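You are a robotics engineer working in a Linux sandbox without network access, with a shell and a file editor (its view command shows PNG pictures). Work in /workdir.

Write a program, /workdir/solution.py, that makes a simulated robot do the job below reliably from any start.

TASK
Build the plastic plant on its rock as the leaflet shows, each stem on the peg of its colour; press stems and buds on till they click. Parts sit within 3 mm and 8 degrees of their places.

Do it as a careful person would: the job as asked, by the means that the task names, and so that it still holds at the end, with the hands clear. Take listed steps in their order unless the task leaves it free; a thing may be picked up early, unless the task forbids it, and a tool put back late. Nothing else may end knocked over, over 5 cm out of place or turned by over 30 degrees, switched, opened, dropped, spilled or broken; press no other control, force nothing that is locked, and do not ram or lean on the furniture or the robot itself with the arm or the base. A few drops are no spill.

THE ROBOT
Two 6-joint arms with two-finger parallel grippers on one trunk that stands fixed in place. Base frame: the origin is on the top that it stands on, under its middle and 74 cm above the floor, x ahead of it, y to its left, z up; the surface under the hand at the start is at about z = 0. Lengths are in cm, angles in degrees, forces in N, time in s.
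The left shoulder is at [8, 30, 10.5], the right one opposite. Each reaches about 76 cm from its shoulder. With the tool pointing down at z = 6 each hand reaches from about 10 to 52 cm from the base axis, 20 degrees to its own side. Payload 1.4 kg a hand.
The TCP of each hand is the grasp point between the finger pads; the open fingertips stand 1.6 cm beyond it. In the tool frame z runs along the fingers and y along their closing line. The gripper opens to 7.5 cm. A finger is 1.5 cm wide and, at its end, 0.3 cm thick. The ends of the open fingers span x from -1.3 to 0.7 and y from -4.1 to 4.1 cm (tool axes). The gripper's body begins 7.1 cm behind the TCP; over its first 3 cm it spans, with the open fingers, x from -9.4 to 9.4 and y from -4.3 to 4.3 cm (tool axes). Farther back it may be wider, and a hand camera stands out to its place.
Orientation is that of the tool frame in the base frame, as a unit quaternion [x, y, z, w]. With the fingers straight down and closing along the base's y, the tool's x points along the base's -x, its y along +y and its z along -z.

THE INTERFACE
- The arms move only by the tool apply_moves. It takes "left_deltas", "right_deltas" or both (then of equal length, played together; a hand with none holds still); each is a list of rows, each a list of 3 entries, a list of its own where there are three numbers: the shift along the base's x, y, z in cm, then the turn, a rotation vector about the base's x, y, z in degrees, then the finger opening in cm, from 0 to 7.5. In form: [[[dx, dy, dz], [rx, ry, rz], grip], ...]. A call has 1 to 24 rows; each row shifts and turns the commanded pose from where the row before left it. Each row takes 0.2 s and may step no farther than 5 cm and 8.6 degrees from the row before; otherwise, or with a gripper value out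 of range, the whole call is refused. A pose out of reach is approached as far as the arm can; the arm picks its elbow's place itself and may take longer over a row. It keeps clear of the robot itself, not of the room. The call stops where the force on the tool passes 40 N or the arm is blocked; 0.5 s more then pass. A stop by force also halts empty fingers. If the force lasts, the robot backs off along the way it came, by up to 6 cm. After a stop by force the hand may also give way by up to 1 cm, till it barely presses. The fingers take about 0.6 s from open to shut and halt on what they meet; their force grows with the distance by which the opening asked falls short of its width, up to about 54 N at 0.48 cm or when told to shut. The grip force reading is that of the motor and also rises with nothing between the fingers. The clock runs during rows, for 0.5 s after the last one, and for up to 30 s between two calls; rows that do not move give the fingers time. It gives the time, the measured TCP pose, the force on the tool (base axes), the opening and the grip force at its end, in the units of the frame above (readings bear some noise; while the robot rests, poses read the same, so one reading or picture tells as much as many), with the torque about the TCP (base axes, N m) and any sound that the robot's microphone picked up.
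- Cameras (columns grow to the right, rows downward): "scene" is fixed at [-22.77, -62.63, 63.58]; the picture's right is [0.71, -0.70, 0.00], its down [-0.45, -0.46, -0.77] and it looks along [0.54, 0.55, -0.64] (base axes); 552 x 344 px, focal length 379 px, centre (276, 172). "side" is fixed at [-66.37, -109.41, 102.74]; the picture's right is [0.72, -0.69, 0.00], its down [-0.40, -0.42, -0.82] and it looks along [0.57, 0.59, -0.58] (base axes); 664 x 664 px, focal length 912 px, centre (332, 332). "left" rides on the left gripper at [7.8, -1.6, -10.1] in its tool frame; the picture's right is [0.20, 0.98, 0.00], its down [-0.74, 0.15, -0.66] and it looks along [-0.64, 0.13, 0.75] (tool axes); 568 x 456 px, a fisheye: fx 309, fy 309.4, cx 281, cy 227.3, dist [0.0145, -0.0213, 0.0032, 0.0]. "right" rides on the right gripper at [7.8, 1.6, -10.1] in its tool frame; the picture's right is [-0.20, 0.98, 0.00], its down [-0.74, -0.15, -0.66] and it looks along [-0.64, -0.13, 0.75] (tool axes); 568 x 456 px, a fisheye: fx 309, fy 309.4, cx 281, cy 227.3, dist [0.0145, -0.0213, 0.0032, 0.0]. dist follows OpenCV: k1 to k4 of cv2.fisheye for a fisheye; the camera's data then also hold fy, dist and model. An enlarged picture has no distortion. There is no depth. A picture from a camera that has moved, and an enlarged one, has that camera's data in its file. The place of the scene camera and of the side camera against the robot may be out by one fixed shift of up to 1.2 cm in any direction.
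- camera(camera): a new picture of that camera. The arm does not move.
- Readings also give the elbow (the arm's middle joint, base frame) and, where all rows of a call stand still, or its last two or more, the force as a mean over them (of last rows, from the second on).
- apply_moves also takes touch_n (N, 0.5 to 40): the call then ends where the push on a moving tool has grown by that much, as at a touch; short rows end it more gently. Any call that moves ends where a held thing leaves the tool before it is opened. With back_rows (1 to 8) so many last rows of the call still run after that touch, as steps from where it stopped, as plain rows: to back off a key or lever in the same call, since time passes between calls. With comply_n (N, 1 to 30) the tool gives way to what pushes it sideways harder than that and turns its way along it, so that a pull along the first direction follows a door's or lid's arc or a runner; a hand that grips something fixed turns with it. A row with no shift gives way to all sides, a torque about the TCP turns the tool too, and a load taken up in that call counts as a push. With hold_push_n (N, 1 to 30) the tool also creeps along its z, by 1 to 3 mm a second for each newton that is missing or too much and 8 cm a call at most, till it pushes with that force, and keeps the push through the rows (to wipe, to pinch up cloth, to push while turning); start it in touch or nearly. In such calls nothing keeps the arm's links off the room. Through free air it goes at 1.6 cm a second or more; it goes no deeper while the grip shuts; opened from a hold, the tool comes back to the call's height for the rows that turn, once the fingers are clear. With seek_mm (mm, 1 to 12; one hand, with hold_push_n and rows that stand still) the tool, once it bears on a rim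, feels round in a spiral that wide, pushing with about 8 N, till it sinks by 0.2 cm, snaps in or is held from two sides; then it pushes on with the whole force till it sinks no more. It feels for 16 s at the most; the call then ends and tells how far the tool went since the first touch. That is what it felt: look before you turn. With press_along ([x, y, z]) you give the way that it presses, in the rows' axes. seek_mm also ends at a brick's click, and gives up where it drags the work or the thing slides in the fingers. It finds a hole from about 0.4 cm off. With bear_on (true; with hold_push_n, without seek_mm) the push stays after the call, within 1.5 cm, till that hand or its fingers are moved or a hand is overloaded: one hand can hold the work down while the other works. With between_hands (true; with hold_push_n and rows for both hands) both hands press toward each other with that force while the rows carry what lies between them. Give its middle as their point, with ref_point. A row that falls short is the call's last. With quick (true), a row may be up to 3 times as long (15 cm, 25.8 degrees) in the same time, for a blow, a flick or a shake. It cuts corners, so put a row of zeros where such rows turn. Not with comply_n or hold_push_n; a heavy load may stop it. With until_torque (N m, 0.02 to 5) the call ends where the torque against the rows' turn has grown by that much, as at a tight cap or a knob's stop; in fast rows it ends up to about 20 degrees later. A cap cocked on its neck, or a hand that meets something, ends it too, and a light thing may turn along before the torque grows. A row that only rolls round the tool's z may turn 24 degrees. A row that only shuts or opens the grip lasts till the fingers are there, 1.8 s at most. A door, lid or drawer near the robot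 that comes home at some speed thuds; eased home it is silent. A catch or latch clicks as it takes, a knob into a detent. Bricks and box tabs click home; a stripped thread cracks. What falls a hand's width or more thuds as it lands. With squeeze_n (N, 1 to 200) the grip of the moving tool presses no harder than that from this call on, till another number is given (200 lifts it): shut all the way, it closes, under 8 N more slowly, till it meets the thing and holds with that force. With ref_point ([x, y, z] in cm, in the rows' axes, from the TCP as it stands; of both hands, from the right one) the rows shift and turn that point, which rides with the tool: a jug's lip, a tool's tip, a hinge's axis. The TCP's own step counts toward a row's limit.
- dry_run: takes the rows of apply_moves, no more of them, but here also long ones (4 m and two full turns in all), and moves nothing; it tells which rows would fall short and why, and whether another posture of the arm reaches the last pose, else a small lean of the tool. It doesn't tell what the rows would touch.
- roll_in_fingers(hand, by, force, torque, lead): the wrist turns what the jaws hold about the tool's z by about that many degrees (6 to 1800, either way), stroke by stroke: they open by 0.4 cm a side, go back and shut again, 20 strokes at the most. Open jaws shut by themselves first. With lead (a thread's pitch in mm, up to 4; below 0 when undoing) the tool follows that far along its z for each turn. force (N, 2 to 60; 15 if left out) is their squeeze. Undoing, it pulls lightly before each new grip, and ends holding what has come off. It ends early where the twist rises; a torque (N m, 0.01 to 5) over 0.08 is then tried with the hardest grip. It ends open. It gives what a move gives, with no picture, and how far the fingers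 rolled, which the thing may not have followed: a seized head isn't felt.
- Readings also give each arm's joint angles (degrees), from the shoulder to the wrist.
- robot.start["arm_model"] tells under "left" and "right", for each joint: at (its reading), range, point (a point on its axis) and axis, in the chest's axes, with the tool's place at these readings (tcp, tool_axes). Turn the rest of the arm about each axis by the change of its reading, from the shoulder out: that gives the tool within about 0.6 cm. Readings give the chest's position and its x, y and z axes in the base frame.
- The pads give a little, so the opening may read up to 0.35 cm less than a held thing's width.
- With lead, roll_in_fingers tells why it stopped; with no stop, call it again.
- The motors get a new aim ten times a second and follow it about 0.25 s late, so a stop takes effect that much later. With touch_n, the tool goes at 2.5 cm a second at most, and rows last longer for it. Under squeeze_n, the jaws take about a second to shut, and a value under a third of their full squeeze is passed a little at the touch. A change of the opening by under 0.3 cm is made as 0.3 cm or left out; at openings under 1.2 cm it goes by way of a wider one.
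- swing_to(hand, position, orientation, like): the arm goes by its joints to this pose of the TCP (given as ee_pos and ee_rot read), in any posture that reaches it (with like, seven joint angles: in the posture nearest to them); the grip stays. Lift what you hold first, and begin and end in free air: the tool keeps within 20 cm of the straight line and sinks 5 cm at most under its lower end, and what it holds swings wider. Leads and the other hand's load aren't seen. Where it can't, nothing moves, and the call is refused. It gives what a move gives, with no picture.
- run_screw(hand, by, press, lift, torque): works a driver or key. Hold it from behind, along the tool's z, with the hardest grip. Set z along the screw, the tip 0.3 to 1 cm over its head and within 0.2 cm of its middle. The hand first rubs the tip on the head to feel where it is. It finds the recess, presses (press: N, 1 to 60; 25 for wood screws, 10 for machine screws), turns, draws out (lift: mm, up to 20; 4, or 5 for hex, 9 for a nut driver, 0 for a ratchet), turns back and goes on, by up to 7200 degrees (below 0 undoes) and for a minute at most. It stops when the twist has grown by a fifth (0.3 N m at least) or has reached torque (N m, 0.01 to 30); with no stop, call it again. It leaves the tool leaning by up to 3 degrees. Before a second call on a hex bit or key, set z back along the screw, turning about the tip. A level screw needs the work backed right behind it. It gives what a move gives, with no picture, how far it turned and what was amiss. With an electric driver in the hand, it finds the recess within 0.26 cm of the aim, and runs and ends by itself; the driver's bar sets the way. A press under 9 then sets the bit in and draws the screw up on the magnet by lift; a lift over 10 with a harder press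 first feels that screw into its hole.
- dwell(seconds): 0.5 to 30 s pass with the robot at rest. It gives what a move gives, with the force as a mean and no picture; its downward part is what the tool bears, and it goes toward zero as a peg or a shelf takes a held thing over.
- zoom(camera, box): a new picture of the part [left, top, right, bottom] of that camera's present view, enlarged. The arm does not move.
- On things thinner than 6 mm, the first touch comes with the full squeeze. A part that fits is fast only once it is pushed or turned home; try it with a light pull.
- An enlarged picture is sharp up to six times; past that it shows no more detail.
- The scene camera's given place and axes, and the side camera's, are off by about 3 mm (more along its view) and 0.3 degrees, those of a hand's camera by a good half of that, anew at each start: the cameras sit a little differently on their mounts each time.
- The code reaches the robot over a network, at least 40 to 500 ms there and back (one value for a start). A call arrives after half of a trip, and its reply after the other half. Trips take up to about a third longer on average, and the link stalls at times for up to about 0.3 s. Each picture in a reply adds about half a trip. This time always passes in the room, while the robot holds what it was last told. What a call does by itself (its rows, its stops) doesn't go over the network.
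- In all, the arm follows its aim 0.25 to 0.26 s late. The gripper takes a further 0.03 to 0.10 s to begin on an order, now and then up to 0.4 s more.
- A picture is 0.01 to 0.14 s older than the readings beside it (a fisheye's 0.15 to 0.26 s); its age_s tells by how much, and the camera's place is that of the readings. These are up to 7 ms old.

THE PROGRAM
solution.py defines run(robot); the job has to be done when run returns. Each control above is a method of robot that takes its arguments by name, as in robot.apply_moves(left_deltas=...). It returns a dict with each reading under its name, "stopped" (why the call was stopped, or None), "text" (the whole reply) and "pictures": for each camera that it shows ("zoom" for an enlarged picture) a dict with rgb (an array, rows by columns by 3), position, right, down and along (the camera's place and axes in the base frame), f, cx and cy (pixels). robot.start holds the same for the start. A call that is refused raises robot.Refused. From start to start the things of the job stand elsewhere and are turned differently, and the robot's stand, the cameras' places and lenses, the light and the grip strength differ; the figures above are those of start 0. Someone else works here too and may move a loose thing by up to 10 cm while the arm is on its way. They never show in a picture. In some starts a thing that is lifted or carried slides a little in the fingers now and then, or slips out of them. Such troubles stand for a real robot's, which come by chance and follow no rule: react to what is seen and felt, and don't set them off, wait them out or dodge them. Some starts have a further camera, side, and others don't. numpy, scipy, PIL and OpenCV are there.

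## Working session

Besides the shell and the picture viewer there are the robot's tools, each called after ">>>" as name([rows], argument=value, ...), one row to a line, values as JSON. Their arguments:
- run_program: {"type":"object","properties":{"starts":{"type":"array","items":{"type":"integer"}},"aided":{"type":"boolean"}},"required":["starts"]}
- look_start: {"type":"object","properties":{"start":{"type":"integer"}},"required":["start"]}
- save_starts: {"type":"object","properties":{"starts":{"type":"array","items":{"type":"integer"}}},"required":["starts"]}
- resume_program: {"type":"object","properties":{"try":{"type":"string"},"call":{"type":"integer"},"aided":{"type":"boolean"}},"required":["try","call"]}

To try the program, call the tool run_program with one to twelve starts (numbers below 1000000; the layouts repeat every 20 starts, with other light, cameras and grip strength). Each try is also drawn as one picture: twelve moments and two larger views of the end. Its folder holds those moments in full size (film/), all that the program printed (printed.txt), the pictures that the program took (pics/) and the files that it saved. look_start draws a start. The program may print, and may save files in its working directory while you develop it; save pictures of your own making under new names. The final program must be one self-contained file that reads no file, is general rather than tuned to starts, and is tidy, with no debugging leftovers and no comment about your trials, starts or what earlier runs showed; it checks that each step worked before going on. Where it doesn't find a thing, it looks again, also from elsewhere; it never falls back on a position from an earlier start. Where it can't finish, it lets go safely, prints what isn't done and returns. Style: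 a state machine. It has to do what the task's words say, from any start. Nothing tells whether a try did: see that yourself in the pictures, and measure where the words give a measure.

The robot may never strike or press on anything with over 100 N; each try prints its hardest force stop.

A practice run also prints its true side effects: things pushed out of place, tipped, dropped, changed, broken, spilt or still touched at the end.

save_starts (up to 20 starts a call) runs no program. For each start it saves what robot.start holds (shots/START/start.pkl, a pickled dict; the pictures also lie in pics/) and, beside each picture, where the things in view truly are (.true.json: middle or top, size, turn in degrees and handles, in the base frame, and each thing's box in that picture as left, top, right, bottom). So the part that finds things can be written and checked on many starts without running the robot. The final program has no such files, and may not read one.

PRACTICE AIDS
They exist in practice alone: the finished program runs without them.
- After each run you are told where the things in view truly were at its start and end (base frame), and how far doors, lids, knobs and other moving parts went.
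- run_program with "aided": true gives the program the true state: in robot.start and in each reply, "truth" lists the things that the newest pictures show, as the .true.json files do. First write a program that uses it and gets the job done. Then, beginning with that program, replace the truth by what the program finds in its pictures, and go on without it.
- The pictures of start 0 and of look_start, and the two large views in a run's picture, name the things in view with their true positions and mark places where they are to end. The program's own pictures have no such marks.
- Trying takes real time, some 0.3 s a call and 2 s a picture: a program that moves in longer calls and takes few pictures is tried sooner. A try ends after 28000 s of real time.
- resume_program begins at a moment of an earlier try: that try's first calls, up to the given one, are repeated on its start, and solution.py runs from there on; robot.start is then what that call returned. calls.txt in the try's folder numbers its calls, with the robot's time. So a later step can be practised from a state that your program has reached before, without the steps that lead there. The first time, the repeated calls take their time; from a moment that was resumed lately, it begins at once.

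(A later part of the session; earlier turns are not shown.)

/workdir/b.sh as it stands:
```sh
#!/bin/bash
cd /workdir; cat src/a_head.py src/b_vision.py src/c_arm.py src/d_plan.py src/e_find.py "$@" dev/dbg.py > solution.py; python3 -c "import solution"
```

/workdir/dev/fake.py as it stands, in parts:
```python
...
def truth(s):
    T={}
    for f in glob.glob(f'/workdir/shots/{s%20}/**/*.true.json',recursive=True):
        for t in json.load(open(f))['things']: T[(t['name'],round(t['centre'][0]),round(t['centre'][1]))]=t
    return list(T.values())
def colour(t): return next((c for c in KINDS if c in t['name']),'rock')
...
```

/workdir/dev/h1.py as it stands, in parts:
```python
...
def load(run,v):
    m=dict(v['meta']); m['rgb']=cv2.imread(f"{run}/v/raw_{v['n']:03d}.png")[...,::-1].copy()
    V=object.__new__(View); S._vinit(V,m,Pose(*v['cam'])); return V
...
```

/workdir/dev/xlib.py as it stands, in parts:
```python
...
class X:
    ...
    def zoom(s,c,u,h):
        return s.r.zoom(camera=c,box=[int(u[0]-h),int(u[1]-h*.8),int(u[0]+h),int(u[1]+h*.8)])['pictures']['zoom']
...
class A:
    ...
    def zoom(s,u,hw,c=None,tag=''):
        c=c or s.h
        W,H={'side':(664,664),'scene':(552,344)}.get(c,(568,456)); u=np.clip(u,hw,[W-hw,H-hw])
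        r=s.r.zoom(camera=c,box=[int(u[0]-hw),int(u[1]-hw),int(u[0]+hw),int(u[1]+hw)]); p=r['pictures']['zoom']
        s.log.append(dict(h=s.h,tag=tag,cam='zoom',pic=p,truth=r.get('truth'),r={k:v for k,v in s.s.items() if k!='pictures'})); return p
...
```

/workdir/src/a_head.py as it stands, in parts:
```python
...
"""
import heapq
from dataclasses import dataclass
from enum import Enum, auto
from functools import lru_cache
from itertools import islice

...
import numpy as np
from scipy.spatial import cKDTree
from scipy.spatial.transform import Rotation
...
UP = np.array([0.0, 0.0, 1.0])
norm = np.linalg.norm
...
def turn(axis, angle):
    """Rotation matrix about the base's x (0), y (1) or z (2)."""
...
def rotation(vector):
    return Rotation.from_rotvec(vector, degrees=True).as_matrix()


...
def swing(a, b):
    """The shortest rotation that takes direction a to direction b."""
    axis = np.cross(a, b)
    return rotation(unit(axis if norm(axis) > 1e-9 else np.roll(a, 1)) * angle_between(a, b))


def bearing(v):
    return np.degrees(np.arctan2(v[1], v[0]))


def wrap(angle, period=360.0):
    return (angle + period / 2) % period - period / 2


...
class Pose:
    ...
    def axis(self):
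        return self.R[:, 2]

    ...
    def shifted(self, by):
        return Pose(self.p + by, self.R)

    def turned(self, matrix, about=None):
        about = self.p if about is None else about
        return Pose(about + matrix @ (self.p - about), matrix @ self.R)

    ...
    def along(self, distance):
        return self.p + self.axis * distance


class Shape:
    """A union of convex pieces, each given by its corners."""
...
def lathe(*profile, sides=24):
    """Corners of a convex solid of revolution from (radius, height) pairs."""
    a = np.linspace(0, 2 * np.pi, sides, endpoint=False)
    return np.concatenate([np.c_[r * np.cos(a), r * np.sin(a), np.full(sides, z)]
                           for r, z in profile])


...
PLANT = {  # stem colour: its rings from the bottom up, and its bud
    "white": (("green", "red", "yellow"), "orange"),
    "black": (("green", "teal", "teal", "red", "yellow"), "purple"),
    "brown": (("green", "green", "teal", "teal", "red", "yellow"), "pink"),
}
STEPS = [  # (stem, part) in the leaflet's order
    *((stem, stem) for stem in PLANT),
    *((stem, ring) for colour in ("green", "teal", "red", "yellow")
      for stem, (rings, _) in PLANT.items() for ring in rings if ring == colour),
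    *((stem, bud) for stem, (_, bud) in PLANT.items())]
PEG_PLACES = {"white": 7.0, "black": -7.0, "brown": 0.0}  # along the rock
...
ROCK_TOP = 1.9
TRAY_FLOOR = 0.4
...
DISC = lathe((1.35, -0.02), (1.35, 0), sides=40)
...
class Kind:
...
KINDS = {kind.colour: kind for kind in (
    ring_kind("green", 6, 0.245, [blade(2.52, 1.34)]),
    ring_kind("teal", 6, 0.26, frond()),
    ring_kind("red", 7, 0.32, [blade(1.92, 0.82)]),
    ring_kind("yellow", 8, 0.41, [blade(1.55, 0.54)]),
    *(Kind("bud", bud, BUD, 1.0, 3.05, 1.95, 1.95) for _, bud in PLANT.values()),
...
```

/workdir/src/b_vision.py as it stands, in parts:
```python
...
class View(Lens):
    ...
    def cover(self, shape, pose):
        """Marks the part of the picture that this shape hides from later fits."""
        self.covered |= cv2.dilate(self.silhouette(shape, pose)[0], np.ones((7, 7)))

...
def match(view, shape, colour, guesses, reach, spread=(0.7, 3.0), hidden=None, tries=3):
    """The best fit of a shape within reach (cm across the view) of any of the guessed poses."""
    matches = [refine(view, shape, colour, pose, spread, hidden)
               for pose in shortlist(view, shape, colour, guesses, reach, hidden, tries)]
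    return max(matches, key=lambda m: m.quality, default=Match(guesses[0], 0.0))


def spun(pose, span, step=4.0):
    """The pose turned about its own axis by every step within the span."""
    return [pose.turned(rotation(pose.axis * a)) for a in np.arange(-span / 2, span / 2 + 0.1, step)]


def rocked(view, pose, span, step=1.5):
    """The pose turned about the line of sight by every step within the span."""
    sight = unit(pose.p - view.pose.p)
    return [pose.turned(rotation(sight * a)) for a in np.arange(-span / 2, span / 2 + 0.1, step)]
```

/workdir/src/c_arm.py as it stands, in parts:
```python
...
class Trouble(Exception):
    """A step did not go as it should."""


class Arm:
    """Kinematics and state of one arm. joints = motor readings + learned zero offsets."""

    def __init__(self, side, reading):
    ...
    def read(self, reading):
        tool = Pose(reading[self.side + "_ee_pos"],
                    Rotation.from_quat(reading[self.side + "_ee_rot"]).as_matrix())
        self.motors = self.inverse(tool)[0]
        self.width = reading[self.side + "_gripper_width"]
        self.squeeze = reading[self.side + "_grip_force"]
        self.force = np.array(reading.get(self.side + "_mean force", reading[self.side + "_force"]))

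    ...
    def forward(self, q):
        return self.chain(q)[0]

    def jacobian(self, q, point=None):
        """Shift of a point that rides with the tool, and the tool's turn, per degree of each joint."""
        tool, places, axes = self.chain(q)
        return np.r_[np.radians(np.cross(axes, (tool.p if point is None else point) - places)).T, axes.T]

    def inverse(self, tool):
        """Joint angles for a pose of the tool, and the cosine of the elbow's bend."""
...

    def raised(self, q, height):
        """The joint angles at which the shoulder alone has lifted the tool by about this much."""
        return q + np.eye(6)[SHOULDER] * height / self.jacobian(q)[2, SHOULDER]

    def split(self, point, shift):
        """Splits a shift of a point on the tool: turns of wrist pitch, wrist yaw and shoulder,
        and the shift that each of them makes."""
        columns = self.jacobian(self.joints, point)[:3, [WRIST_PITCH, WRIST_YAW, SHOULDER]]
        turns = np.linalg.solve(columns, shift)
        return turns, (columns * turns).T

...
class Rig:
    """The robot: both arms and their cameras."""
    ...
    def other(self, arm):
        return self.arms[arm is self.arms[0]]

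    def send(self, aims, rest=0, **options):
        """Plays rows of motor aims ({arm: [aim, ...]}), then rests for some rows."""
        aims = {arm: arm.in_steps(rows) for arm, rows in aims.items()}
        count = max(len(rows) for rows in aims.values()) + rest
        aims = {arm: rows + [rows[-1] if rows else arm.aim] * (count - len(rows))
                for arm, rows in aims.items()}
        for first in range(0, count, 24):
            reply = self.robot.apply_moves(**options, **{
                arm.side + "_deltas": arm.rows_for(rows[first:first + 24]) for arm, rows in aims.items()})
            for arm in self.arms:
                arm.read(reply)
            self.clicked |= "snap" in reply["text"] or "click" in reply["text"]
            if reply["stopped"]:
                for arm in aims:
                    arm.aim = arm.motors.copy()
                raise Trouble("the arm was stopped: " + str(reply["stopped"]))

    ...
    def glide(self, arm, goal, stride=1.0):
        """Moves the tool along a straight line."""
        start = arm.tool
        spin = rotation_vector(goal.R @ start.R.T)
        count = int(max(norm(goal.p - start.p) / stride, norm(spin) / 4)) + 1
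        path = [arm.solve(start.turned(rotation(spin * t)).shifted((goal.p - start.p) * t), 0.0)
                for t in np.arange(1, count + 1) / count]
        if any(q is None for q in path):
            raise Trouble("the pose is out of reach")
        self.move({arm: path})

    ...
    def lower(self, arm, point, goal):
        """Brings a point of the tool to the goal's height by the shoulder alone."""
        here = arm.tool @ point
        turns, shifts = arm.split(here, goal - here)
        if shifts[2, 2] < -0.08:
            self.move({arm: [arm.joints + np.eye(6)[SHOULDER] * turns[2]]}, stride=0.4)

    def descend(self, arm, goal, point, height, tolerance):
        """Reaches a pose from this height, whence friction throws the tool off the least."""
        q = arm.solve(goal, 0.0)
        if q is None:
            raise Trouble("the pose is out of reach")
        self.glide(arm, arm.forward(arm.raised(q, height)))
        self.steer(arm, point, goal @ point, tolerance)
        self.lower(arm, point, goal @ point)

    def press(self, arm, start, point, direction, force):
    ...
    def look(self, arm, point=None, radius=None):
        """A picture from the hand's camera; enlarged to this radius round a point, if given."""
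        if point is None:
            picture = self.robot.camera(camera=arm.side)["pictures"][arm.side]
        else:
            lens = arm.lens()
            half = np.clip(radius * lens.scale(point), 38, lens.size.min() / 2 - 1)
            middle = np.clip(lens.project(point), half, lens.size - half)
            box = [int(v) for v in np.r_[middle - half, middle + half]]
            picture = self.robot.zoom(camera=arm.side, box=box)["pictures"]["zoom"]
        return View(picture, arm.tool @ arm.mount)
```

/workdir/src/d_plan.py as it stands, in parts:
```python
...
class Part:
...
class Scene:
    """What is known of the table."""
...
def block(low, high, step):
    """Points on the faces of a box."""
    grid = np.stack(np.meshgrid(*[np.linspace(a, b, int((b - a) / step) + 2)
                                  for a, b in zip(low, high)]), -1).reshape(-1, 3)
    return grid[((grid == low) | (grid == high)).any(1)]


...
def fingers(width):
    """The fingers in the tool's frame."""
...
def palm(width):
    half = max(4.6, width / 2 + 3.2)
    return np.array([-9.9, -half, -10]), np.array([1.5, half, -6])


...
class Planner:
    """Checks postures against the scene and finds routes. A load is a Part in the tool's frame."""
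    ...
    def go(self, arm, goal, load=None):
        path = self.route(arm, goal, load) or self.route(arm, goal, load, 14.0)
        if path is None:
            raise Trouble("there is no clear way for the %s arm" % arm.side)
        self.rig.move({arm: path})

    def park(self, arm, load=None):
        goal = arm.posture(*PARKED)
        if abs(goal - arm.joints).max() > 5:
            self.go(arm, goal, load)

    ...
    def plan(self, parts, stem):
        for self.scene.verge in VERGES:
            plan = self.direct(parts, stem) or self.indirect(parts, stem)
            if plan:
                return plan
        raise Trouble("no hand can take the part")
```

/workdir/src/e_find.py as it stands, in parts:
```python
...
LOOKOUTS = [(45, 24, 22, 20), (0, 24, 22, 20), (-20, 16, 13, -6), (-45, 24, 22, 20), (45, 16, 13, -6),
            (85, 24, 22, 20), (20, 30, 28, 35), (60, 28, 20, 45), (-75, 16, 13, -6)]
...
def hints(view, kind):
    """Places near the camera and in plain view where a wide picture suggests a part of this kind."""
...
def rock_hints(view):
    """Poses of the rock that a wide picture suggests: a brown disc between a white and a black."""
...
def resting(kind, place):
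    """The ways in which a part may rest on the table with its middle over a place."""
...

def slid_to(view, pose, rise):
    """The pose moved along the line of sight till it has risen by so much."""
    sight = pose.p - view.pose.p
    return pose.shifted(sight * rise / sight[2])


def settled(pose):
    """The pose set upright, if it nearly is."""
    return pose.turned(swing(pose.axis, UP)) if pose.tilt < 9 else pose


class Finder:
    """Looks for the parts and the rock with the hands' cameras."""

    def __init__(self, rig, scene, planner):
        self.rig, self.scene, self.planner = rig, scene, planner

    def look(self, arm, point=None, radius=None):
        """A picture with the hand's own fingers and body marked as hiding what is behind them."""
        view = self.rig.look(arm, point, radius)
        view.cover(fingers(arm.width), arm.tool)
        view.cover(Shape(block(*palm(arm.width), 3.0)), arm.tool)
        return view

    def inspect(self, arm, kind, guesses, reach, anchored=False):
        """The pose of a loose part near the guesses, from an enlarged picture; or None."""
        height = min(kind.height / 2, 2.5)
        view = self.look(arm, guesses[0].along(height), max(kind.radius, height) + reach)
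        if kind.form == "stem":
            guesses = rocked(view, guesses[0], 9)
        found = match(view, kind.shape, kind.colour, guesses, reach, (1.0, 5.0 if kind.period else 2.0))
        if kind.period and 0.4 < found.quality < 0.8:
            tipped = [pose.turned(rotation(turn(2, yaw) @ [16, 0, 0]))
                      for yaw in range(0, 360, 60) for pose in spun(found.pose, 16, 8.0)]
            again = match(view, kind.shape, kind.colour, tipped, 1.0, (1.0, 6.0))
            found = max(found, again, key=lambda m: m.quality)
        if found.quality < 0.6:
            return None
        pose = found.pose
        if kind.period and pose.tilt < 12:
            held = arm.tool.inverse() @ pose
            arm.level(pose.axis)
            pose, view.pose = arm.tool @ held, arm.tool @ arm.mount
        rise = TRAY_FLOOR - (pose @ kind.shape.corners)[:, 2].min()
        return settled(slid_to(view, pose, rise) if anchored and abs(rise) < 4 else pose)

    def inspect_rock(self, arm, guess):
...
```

View /workdir/start0/pics/000_scene.png

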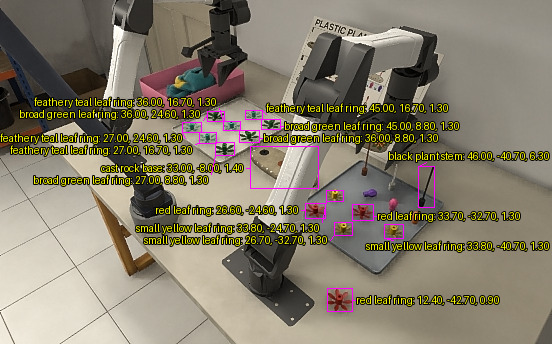

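```bash
cd /workdir && cat runs/016_start2/printed.txt | cut -c1-170 | head -150
```

```text
seen yellow [ 34.04 -14.69   0.28] [ 0.01 -0.    1.  ] 0.98
  offsets [ 0.13 -0.13  0.12 -0.16  0.22 -0.1 ] [ 34.07 -14.69   0.3 ] [ 0. -0.  1.]
seen green [27.03 19.23  0.33] [ 0.   -0.03  1.  ] 0.98
  offsets [-0.75 -0.58  0.54 -0.72 -1.32  0.58] [27.04 18.96  0.33] [ 0.   -0.01  1.  ]
seen white [ 46.33 -22.78   0.19] [-0.01  0.    1.  ] 0.97
 err [-0.07 -0.01  0.02] [-0.07 -0.01  0.02]
held [ 1.35 -0.02  3.98] [-0.38 -0.   -0.93] -> [ 1.41 -0.21  3.89] [-0.35  0.   -0.94] 0.89 width 0.32 54.9
0 D [ 0.45  0.39 -1.32] w [0.5 0.2] land [0.65 0.58 0.16] q [0.88 0.97 1.   1.  ] delta [-0.32 -0.02  0.05]
   coarse err [-0.04 -0.    0.11]
1 D [-0.03  0.09 -0.55] w [ 0.1 -0.2] land [0.06 0.17 0.03] q [0.91 0.97 1.   1.  ] delta [-0.21 -0.13  0.07]
   fine [-0.32 -0.24] [ 0.21 -0.23] [0.13 0.07 0.01]
2 D [-0.17 -0.05 -0.6 ] w [-0.1 -0.1] land [-0.08  0.03 -0.01] q [0.89 0.96 1.   1.  ] delta [-0.18 -0.09  0.09]
   fine [ 0.07 -0.22] [ 0.05 -0.15] [ 0.01 -0.02 -0.01]
3 D [-0.15 -0.06 -0.62] w [-0.3 -0.2] land [-0.06  0.02 -0.01] q [0.89 0.96 1.   1.  ] delta [-0.2  -0.06  0.08]
ALIGNED [33.26 -4.81  7.43] [ 1.1 -0.2  0.5]
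down [-0.05 -0.07 -0.73] [0.2  0.51 0.61] [-0.03  0.22  0.1  -0.15 -0.12  0.03]
  depth [-0.07  0.09  0.08] [ 0.03 -0.03  1.  ] 0.94
1 [-0.1  -0.05 -0.9 ] [0.46 0.96 3.17] [0.1 0.1 0. ] 0.32 55.3
3 [-0.14 -0.04 -1.42] [0.64 0.97 2.63] [-0.   0.3  0.2] 0.32 54.1
5 [-0.13 -0.04 -1.61] [0.78 0.89 8.38] [0.  0.2 0.1] 0.32 55.9
7 [-0.13 -0.03 -1.69] [ 0.91  1.7  12.96] [0.1 0.3 0.2] 0.32 55.0
9 [-0.16 -0.02 -1.74] [ 0.97  1.05 14.5 ] [-0.   0.2  0.2] 0.32 55.2
   >> 70.5 None ['heard: snap']
11 [-0.18 -0.08 -1.85] [ 0.01  1.08 15.71] [0.1 0.3 0.3] 0.32 55.2
  depth [ 0.02 -0.01  1.  ] [ 0.03 -0.03  1.  ] 0.93
[-0.16 -0.02 -1.69] [0.2 1.  1.2]
  depth [ 0.05 -0.07  0.95] [ 0.01 -0.03  1.  ] 1.0
seen green [27.04 18.92  0.35] [ 0. -0.  1.] 0.99
  offsets [-0.81 -0.64  0.6  -0.79 -1.41  0.62] [27.04 18.9   0.35] [ 0. -0.  1.]
 err [-0.62  0.12 -0.33] [-0.05 -0.01 -0.13]
held [0.49 0.03 2.21] [-0.37 -0.   -0.93] -> [0.36 0.03 2.22] [-0.37 -0.01 -0.93] 0.8 width 1.23 17.9
0 D [ 0.18  0.22 -0.29] w [-1.8 -0.2] land [ 0.18  0.22 -0.01] q [0.8  0.25 0.99 1.  ] delta [ 0.5   0.16 -0.61]
   fine [0.14 0.86] [0.58 1.12] [0.05 0.23 0.02]
1 D [ 0.15  0.06 -0.19] w [-2.1 -0. ] land [0.15 0.06 0.01] q [0.79 0.26 0.98 1.  ] delta [ 0.76  0.37 -0.63]
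   coarse err [ 0.01 -0.06 -0.59]
2 D [0.06 0.01 0.16] w [-0.9 -0.2] land [0.06 0.01 0.01] q [0.79 0.23 0.97 1.  ] delta [ 0.87  0.55 -0.67]
3 D [ 0.07 -0.02 -0.78] w [-0.9 -0.4] land [ 0.06 -0.01  0.01] q [0.8  0.22 0.99 1.  ] delta [ 0.86  0.52 -0.6 ]
ALIGNED [33.07 -4.35 13.38] [0.3 0.2 1.4]
down [ 0.03 -0.08 -0.79] [-2.3   3.04 -1.57] [-0.04  0.35  0.06  0.03 -0.01  0.01]
  depth [-1.3  -1.24  0.21] [-0.02 -0.03  1.  ] 0.24
down [ 0.02 -0.04 -1.77] [ 0.8 -1.2  1.8] [ 0.02 -0.19  0.36 -0.43  0.    0.02]
  depth [-1.33 -1.25  1.25] [-0.01 -0.04  1.  ] 0.26
seen red [ 26.96 -14.65   0.41] [-0.   -0.01  1.  ] 0.97
  offsets [ 0.16 -0.01  0.01 -0.01  0.27 -0.13] [ 26.95 -14.67   0.4 ] [-0. -0.  1.]
 err [-0.38 -0.31 -0.08] [-0.21 -0.16 -0.05]
held [ 0.3  -0.01  2.34] [-0.37 -0.   -0.93] -> [ 0.13 -0.2   2.47] [-0.36 -0.   -0.93] 0.86 width 1.23 18.3
0 D [-0.25 -0.28 -0.92] w [-0.  0.] land [-0.26 -0.28 -0.08] q [0.79 0.53 1.   0.98] delta [ 0.02 -0.12  0.02]
   coarse err [ 0.   -0.05 -0.65]
1 D [-0.   -0.01  0.14] w [-0.5  0.4] land [-0.01 -0.02 -0.  ] q [0.89 0.51 0.99 0.98] delta [-0.06  0.01  0.02]
2 D [ 0.03  0.02 -0.07] w [-0.3  0.5] land [0.03 0.03 0.01] q [0.88 0.5  0.99 0.97] delta [-0.16  0.11  0.04]
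3 D [ 0.02  0.03 -0.06] w [-0.2  0.4] land [0.02 0.03 0.01] q [0.89 0.52 0.99 0.98] delta [ 0.05 -0.13  0.01]
4 D [ 0.11  0.14 -0.19] w [0.1 0.1] land [0.12 0.14 0.03] q [0.88 0.5  0.98 0.94] delta [ 0.2  -0.34 -0.01]
   fine [-0.39 -0.06] [-0.15  0.  ] [0.06 0.06 0.01]
5 D [ 0.03  0.08 -0.21] w [-0.3  0.5] land [0.04 0.08 0.02] q [0.89 0.49 0.99 0.95] delta [-0.03 -0.04  0.07]
   fine [-0.18 -0.1 ] [-0.12 -0.  ] [0.09 0.1  0.03]
6 D [-0.07 -0.01 -0.23] w [-0.4  0.6] land [-0.07 -0.01 -0.01] q [0.88 0.53 0.99 0.94] delta [ 0.07 -0.14  0.04]
ALIGNED [32.66 -5.36 12.39] [-0.3 -0.3 -0.3]
down [ 0.    0.   -0.44] [-0.81 -0.9  -0.33] [-0.06  0.21 -0.13  0.09 -0.12  0.03]
  depth [-1.17  1.39  0.39] [-0.02 -0.    1.  ] 0.52
down [-0.01  0.05 -1.49] [-0.6 -1.1 -0.5] [-0.02 -0.03 -0.09  0.16  0.1  -0.04]
  depth [-1.25  1.45  1.5 ] [-0.02 -0.    1.  ] 0.55
seen yellow [ 34.06 -14.62   0.3 ] [0. 0. 1.] 0.98
  offsets [ 0.16 -0.05  0.05 -0.06  0.27 -0.13] [ 34.07 -14.62   0.31] [0. 0. 1.]
 err [-0.05 -0.01 -0.06] [-0.05 -0.01 -0.06]
held [ 0.51 -0.02  2.27] [-0.37 -0.   -0.93] -> [ 0.32 -0.22  2.52] [-0.37 -0.   -0.93] 0.85 width 1.23 17.7
0 D [-0.09 -0.36 -0.88] w [-0.2 -0.2] land [-0.09 -0.37 -0.06] q [0.82 0.66 0.98 0.97] delta [ 0.52 -0.74 -0.  ]
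   coarse err [ 0.17  0.03 -0.23]
1 D [-0.24  0.04 -0.14] w [ 0.6 -0.1] land [-0.23  0.04 -0.03] q [0.84 0.74 0.97 0.95] delta [ 0.54 -0.66 -0.  ]
   fine [ 0.32 -0.56] [ 0.32 -0.64] [-0.05 -0.05 -0.01]
2 D [-0.14  0.02 -0.11] w [ 0.6 -0.1] land [-0.14  0.02 -0.02] q [0.84 0.72 0.98 0.96] delta [ 0.62 -0.75 -0.01]
3 D [-0.11  0.09 -0.41] w [ 0.3 -0.3] land [-0.11  0.09 -0.  ] q [0.83 0.71 0.98 0.96] delta [ 0.8  -1.   -0.01]
   fine [ 0.04 -0.41] [ 0.   -0.29] [-0.04  0.05  0.01]
4 D [-0.09  0.04 -0.42] w [ 0.3 -0.3] land [-0.08  0.04 -0.01] q [0.83 0.71 0.97 0.94] delta [ 0.9  -1.1  -0.02]
   fine [ 0.08 -0.26] [ 0.05 -0.18] [0.03 0.09 0.03]
5 D [-0.15 -0.05 -0.44] w [ 0.  -0.1] land [-0.15 -0.05 -0.03] q [0.83 0.69 0.98 0.95] delta [ 0.86 -1.07 -0.01]
   fine [ 0.31 -0.19] [ 0.22 -0.13] [ 0.08  0.12 -0.  ]
6 D [-0.24 -0.2  -0.47] w [-0.4  0. ] land [-0.23 -0.19 -0.06] q [0.83 0.67 0.97 0.97] delta [ 0.93 -1.13  0.01]
   fine [ 0.66 -0.04] [ 0.46 -0.  ] [-0.22 -0.24 -0.05]
7 D [ 0.04  0.07 -0.4 ] w [-0.2  0.3] land [0.05 0.07 0.02] q [0.84 0.7  0.98 0.93] delta [ 0.82 -1.07  0.01]
ALIGNED [32.84 -5.29 12.63] [-0.8 -0.2 -0.8]
down [ 0.06  0.03 -0.83] [-1.17 -0.15 -0.54] [ 0.04 -0.24  0.04  0.02  0.02 -0.03]
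  depth [-0.92  1.22  0.62] [0.02 0.01 1.  ] 0.79
down [ 0.11  0.08 -1.62] [-0.6  0.   0.4] [-0.05  0.06  0.37 -0.22 -0.1  -0.03]
  depth [-0.97  1.15  1.52] [0.01 0.01 1.  ] 0.8
seen orange [ 39.76 -32.74   0.53] [-0.    0.01  1.  ] 0.8
 err [ 0.09 -0.   -0.09] [ 0.08  0.08 -0.13]
held [ 0.8  -0.05  2.26] [-0.37  0.   -0.93] -> [ 0.81 -0.19  2.28] [-0.34  0.02 -0.94] 0.64 width 1.93 55.0
0 D [-0.19 -0.33 -0.53] w [0.1 2.2] land [-0.19 -0.34 -0.06] q [0.83 0.67 0.87 0.99] delta [-0.18  1.02 -0.34]
   coarse err [ 0.15 -0.1  -0.07]
1 D [-0.18  0.15 -0.4 ] w [ 1.5 -1.4] land [-0.18  0.15 -0.  ] q [0.82 0.68 0.83 0.98] delta [-0.24  1.1  -0.27]
   coarse err [ 0.24  0.07 -0.35]
2 D [-0.27 -0.03  0.03] w [-0.2 -0.5] land [-0.27 -0.03 -0.03] q [0.84 0.67 0.85 0.97] delta [-0.19  1.08 -0.31]
3 D [-0.37 -0.12 -0.54] w [-0.3 -0.6] land [-0.37 -0.12 -0.06] q [0.83 0.71 0.71 0.92] delta [-0.24  1.16 -0.28]
   fine [ 0.78 -0.47] [ 0.68 -0.53] [-0.19 -0.07 -0.05]
4 D [-0.16  0.03 -0.5 ] w [-1.6 -1.5] land [-0.16  0.03 -0.01] q [0.84 0.68 0.84 0.98] delta [-0.26  1.12 -0.31]
   coarse err [0.14 0.06 0.03]
5 D [-0.12 -0.12 -0.4 ] w [0.2 2.1] land [-0.12 -0.12 -0.03] q [0.84 0.67 0.9  0.99] delta [-0.26  1.12 -0.34]
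   coarse err [ 0.1   0.01 -0.02]
6 D [-0.1  -0.   -0.39] w [ 0.7 -2.1] land [-0.1  -0.   -0.01] q [0.83 0.69 0.85 0.97] delta [-0.29  1.17 -0.32]
   coarse err [ 0.27  0.08 -0.35]
7 D [-0.3  -0.02  0.  ] w [0.8 0.2] land [-0.3  -0.02 -0.04] q [0.84 0.69 0.87 0.94] delta [-0.2   1.11 -0.32]
8 D [-0.3  -0.01 -0.5 ] w [0.4 0.7] land [-0.3  -0.02 -0.04] q [0.84 0.72 0.72 0.94] delta [-0.23  1.15 -0.32]
   fine [ 0.51 -0.58] [ 0.62 -0.61] [-0.06  0.04 -0.01]
9 D [-0.25 -0.04 -0.5 ] w [-0.3  0.6] land [-0.25 -0.05 -0.04] q [0.84 0.72 0.77 0.97] delta [-0.21  1.16 -0.32]
   fine [ 0.47 -0.41] [ 0.33 -0.29] [-0.09 -0.03 -0.02]
real time 395 cpu 18
Traceback (most recent call last):
  File "solution.py", line 810, in run
    try: _run(_wrap_robot(robot))
         ~~~~^^^^^^^^^^^^^^^^^^^^
  File "solution.py", line 762, in run
    mate(rig,arm,k,held,Shape(rod_piece(-.9,0)),'white',top,22,5)
    ~~~~^^^^^^^^^^^^^^^^^^^^^^^^^^^^^^^^^^^^^^^^^^^^^^^^^^^^^^^^^
  File "solution.py", line 726, in mate
    held,d1,J,(v2,m2,tip)=align(rig,arm,eye,k,held,tshape,tcol,tip)
                          ~~~~~^^^^^^^^^^^^^^^^^^^^^^^^^^^^^^^^^^^^
  File "solution.py", line 718, in align
    raise Trouble('no alignment')
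<run_path>.Trouble: no alignment
```

```bash
cd /workdir && python3 - <<'EOF'
import re
s=open('src/e_find.py').read()
head=s[:s.index('def slid_to')]
tail='''def settled(pose):
    """The pose set upright, if it nearly is."""
    return pose.turned(swing(pose.axis, UP)) if pose.tilt < 9 else pose


@dataclass(eq=False)
class Sighting:
    """A thing as a hand's camera saw it; its place follows the arm's calibration."""
    kind: Kind
    arm: Arm
    motors: np.ndarray
    local: Pose  # in the tool's frame

    @property
    def distance(self):
        return norm(self.local.p - self.arm.mount.p)

    def grounded(self):
        """The pose slid along the line of sight onto its floor, and by how much that raised it."""
        tool = self.arm.forward(self.motors + self.arm.offsets)
        pose = tool @ self.local
        floor = ROCK_TOP if self.kind.form == "disc" else TRAY_FLOOR
        rise = floor - (pose @ self.kind.shape.corners)[:, 2].min()
        sight = pose.p - tool @ self.arm.mount.p
        return pose.shifted(sight * rise / sight[2]), rise

    @property
    def pose(self):
        return self.grounded()[0]


def calibrate(arms, sightings):
    """Fits the joints' zero offsets so that rings lie flat and all sightings of a thing agree."""
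    places = {s: s.pose.p for s in sightings}
    pairs = [(a, b) for a, b in combinations(sightings, 2) if a.kind is b.kind
             and (a.kind.form == "disc" or norm(places[a] - places[b]) < 3)]
    flat = [s for s in sightings if s.kind.period and s.pose.tilt < 12]
    drifts = [arm.jacobian(arm.posture(0, 30, 6, 10))[:3] for arm in arms]

    def misfit(offsets):
        for arm, own in zip(arms, offsets.reshape(2, 6)):
            arm.offsets = own.copy()
        seen = {s: s.grounded() for s in sightings}
        errors = [[0.0], *(np.r_[np.degrees(seen[s][0].axis[:2]) / 1.0, seen[s][1] / 0.7] for s in flat),
                  *((seen[a][0].p - seen[b][0].p)[:2] / 0.5 for a, b in pairs)]
        errors = np.concatenate(errors)
        return np.r_[errors / (1 + errors ** 2 / 4) ** 0.25, offsets / 2.5,
                     np.concatenate([drift @ arm.offsets for drift, arm in zip(drifts, arms)]) / 0.35]

    misfit(least_squares(misfit, np.concatenate([arm.offsets for arm in arms]), ftol=1e-3).x)


class Finder:
    """Looks for the parts and the rock with the hands' cameras."""

    def __init__(self, rig, scene, planner):
        self.rig, self.scene, self.planner = rig, scene, planner
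        self.sightings = []
        self.calibrated = False

    def look(self, arm, point=None, radius=None):
        """A picture with the hand's own fingers and body marked as hiding what is behind them."""
        view = self.rig.look(arm, point, radius)
        view.cover(fingers(arm.width), arm.tool)
        view.cover(Shape(block(*palm(arm.width), 3.0)), arm.tool)
        return view

    def inspect(self, arm, kind, guesses, reach):
        """The best fit of a loose part near the guesses, from an enlarged picture."""
        height = min(kind.height / 2, 2.5)
        view = self.look(arm, guesses[0].along(height), max(kind.radius, height) + reach)
        if kind.form == "stem":
            guesses = rocked(view, guesses[0], 9)
        found = match(view, kind.shape, kind.colour, guesses, reach, (1.0, 5.0 if kind.period else 2.0))
        if kind.period and 0.4 < found.quality < 0.8:
            tipped = [pose.turned(rotation(turn(2, yaw) @ [16, 0, 0]))
                      for yaw in range(0, 360, 60) for pose in spun(found.pose, 16, 8.0)]
            again = match(view, kind.shape, kind.colour, tipped, 1.0, (1.0, 6.0))
            found = max(found, again, key=lambda m: m.quality)
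        return found

    @staticmethod
    def sighting(arm, kind, pose):
        return Sighting(kind, arm, arm.motors.copy(), arm.tool.inverse() @ pose)

    def inspect_rock(self, arm, guess):
        """Notes the rock's three discs, if they are there."""
        view = self.look(arm, guess.p, 10.0)
        fits = {stem: match(view, DISCS[stem].shape, stem, [guess @ Pose([x, 0, 0])], 2.0, (1.0, 2.0))
                for stem, x in PEG_PLACES.items()}
        discs = [self.sighting(arm, DISCS[stem], fit.pose) for stem, fit in fits.items()]
        rock = self.rock_from(discs)
        sound = all(fits[stem].quality > 0.45 and norm(rock @ [PEG_PLACES[stem], 0, 0] - disc.pose.p) < 1.0
                    for stem, disc in zip(fits, discs))
        self.sightings += discs * sound
        return sound

    @staticmethod
    def rock_from(sightings):
        places = {stem: [s.pose.p for s in sightings if s.kind is disc] for stem, disc in DISCS.items()}
        if not places["white"]:
            return None
        places = {stem: np.mean(seen, 0) for stem, seen in places.items()}
        return Pose(np.mean(list(places.values()), 0), turn(2, bearing(places["white"] - places["black"])))

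    def parts(self):
        """The loose parts, each as it was seen from nearest by."""
        parts = []
        for seen in sorted(self.sightings, key=lambda s: s.distance):
            part = Part(seen.kind, settled(seen.pose))
            if seen.kind.form != "disc" and all(
                    other.kind is not part.kind or norm(other.middle - part.middle) > 4 for other in parts):
                parts.append(part)
        return parts

    def missing(self, wanted):
        return Counter(wanted) - Counter(part.kind for part in self.parts())

    def untried(self, arm, form, least):
        """Whether calibration still lacks sightings of this form by this arm."""
        return not self.calibrated and sum(s.arm is arm and s.kind.form == form for s in self.sightings) < least

    def scan(self, arm, wanted):
        """Notes what the arm sees of the rock and of the wanted kinds from where it is."""
        view = self.look(arm)
        if not self.scene.fitted():
            any(self.inspect_rock(arm, guess) for guess in rock_hints(view)[:2])
        rock = self.rock_from(self.sightings) or self.scene.rock
        for x in PEG_PLACES.values() if rock else ():
            view.cover(Shape(lathe((2.2, 0), (2.2, 1))), rock @ Pose([x, 0, 0]))
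        for part in self.scene.fitted():
            view.cover(Shape(part.kind.shape.corners), part.pose)
        for kind in sorted(set(wanted), key=lambda kind: (kind.form == "bud", kind.form, kind.colour)):
            for place in hints(view, kind):
                known = any(norm((part.middle - place)[:2]) < (4.5 if part.kind is kind else 2.0)
                            for part in self.parts())
                if (kind in self.missing(wanted) and not known) or (kind.period and self.untried(arm, "ring", 4)):
                    self.note(arm, kind, self.inspect(arm, kind, resting(kind, place), 1.8))

    def note(self, arm, kind, found):
        """Keeps a good fit of something that rests on the table and is not on the plant."""
        seen = self.sighting(arm, kind, found.pose)
        fitted = any(norm((part.pose.p - found.pose.p)[:2]) < 2 for part in self.scene.fitted())
        if found.quality > (0.68 if kind.period else 0.8) and abs(seen.grounded()[1]) < 5 and not fitted:
            self.sightings.append(seen)

    def lookouts(self):
        """The arms and postures to look from: round the table, and once at the rock."""
        for lookout in LOOKOUTS:
            for arm in self.rig.arms:
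                yield arm, arm.posture(*lookout)
            for arm in self.rig.arms:
                rock = self.rock_from(self.sightings)
                if rock and self.untried(arm, "disc", 6):
                    yield arm, arm.overlooking(rock.p)

    def survey(self, wanted):
        """Looks round till the rock and all wanted parts are found, or all lookouts are used."""
        self.sightings = []
        for arm, posture in self.lookouts():
            try:
                self.planner.park(self.rig.other(arm))
                self.planner.go(arm, posture)
            except NoWay:
                continue
            self.scan(arm, wanted)
            if not self.calibrated:
                calibrate(self.rig.arms, self.sightings)
            self.scene.rock = self.rock_from(self.sightings) or self.scene.rock
            if self.scene.rock and not self.missing(wanted) and not any(
                    self.untried(arm, "disc", 3) or self.untried(arm, "ring", 2) for arm in self.rig.arms):
                break
        self.calibrated = self.scene.rock is not None
        self.scene.loose = self.parts()
'''
open('src/e_find.py','w').write(head+tail)

s=open('src/a_head.py').read()
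s=s.replace("import heapq\n","import heapq\nfrom collections import Counter\n").replace("from itertools import islice","from itertools import combinations, islice").replace("from scipy.spatial import cKDTree","from scipy.optimize import least_squares\nfrom scipy.spatial import cKDTree")
s=s.rstrip('\n')+'''
DISCS = {stem: Kind("disc", stem, Shape(DISC), 1.35, 0, 0, 0) for stem in PLANT}  # under the pegs

'''
open('src/a_head.py','w').write(s)

s=open('src/c_arm.py').read()
s=s.replace('''    """A step did not go as it should."""
''','''    """A step did not go as it should."""


class NoWay(Trouble):
    """A pose cannot be reached; nothing has moved."""
''')
s=s.replace('raise Trouble("the pose is out of reach")','raise NoWay("the pose is out of reach")')
s=s.replace('''    def raised(self, q, height):''','''    def overlooking(self, point):
        """Joint angles at which the camera looks down on a point."""
        way = (point - self.base)[:2]
        return self.posture(self.sign * bearing(way), np.clip(norm(way) - 14, 16, 36), 22, 15)

    def raised(self, q, height):''')
s=s.replace('''            for arm in self.arms:
                arm.read(reply)
            self.clicked |= "snap" in reply["text"] or "click" in reply["text"]
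''','''            self.listen(reply)
            for arm in self.arms:
                arm.read(reply)
''')
s=s.replace('''    def send(self, aims, rest=0, **options):''','''    def listen(self, reply):
        self.clicked |= "snap" in reply["text"] or "click" in reply["text"]
        return reply

    def send(self, aims, rest=0, **options):''')
s=s.replace('self.robot.camera(camera=arm.side)["pictures"]','self.listen(self.robot.camera(camera=arm.side))["pictures"]').replace('self.robot.zoom(camera=arm.side, box=box)["pictures"]','self.listen(self.robot.zoom(camera=arm.side, box=box))["pictures"]')
s=s.replace('''    def descend(self, arm, goal, point, height, tolerance):
        """Reaches a pose from this height, whence friction throws the tool off the least."""''','''    def descend(self, arm, goal, point, height, tolerance, short=0.0):
        """Comes down on a pose from this height, so that friction throws the tool off the least."""''')
s=s.replace('''        self.lower(arm, point, goal @ point)
''','''        self.lower(arm, point, goal @ point + UP * short)
''')
open('src/c_arm.py','w').write(s)
s=open('src/d_plan.py').read()
s=s.replace('raise Trouble("there is no clear way','raise NoWay("there is no clear way').replace('raise Trouble("no hand can take the part")','raise NoWay("no hand can take the part")')
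open('src/d_plan.py','w').write(s)
EOF
cat > dev/x4.py <<'EOF'
def run(robot):
    rig=Rig(robot); scene=Scene(); P=Planner(rig,scene); F=Finder(rig,scene,P)
    wanted=[KINDS[c] for _,c in STEPS]
    F.survey(wanted)
    pickle.dump(dict(rock=(scene.rock.p,scene.rock.R) if scene.rock else None,parts=[(p.kind.colour,p.pose.p,p.pose.R) for p in scene.loose],
       sightings=[(s.kind.form,s.kind.colour,s.arm.side,s.motors,s.local.p,s.local.R) for s in F.sightings],offsets=[a.offsets for a in rig.arms]),open('survey.pkl','wb'))
    print(len(scene.loose),'pics',_n[0],'missing',[k.colour for k in F.missing(wanted)])
EOF
cat > dev/sv.py <<'EOF'
from fake import *
for run in sorted(glob.glob(f'/workdir/runs/{int(sys.argv[1]):03d}_*'),key=lambda r:int(r.split('start')[1])):
    s=int(run.split('start')[1]); rec=pickle.load(open(run+'/survey.pkl','rb')); T=truth(s); ry=[t for t in T if colour(t)=='rock'][0]['centre']
    E=[]; oth=[]; rock=rec['rock']
    for c,p,R in rec['parts']:
        k=KINDS[c]
        if k.period:
            t=min((t for t in T if colour(t)==c),key=lambda t:norm(p[:2]-t['centre'][:2])); E.append([*(p[:2]-t['centre'][:2]),wrap(bearing(R[:,0])-t['yaw'],k.period)])
            if Pose(p,R).tilt>1 or norm(E[-1][:2])>1.5: oth.append(f'!{c}{p}e{norm(E[-1][:2]):.1f}t{Pose(p,R).tilt:.0f}')
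        else: oth.append(f'{c[:3]}{p[:2]-[0,ry[1]]}'+(f't{Pose(p,R).tilt:.0f}y{bearing(R[:,2]):.0f}' if Pose(p,R).tilt>1 else ''))
    E=np.array(E)
    print(s,'rms',np.sqrt((E**2).mean(0)),'rock',(rock[0][:2]-ry[:2],round(bearing(rock[1][:,0])+90,1)) if rock else None,'off',*rec['offsets'],'\n   ',*oth)
EOF
./b.sh dev/x4.py && echo ok
```

```text
ok
```

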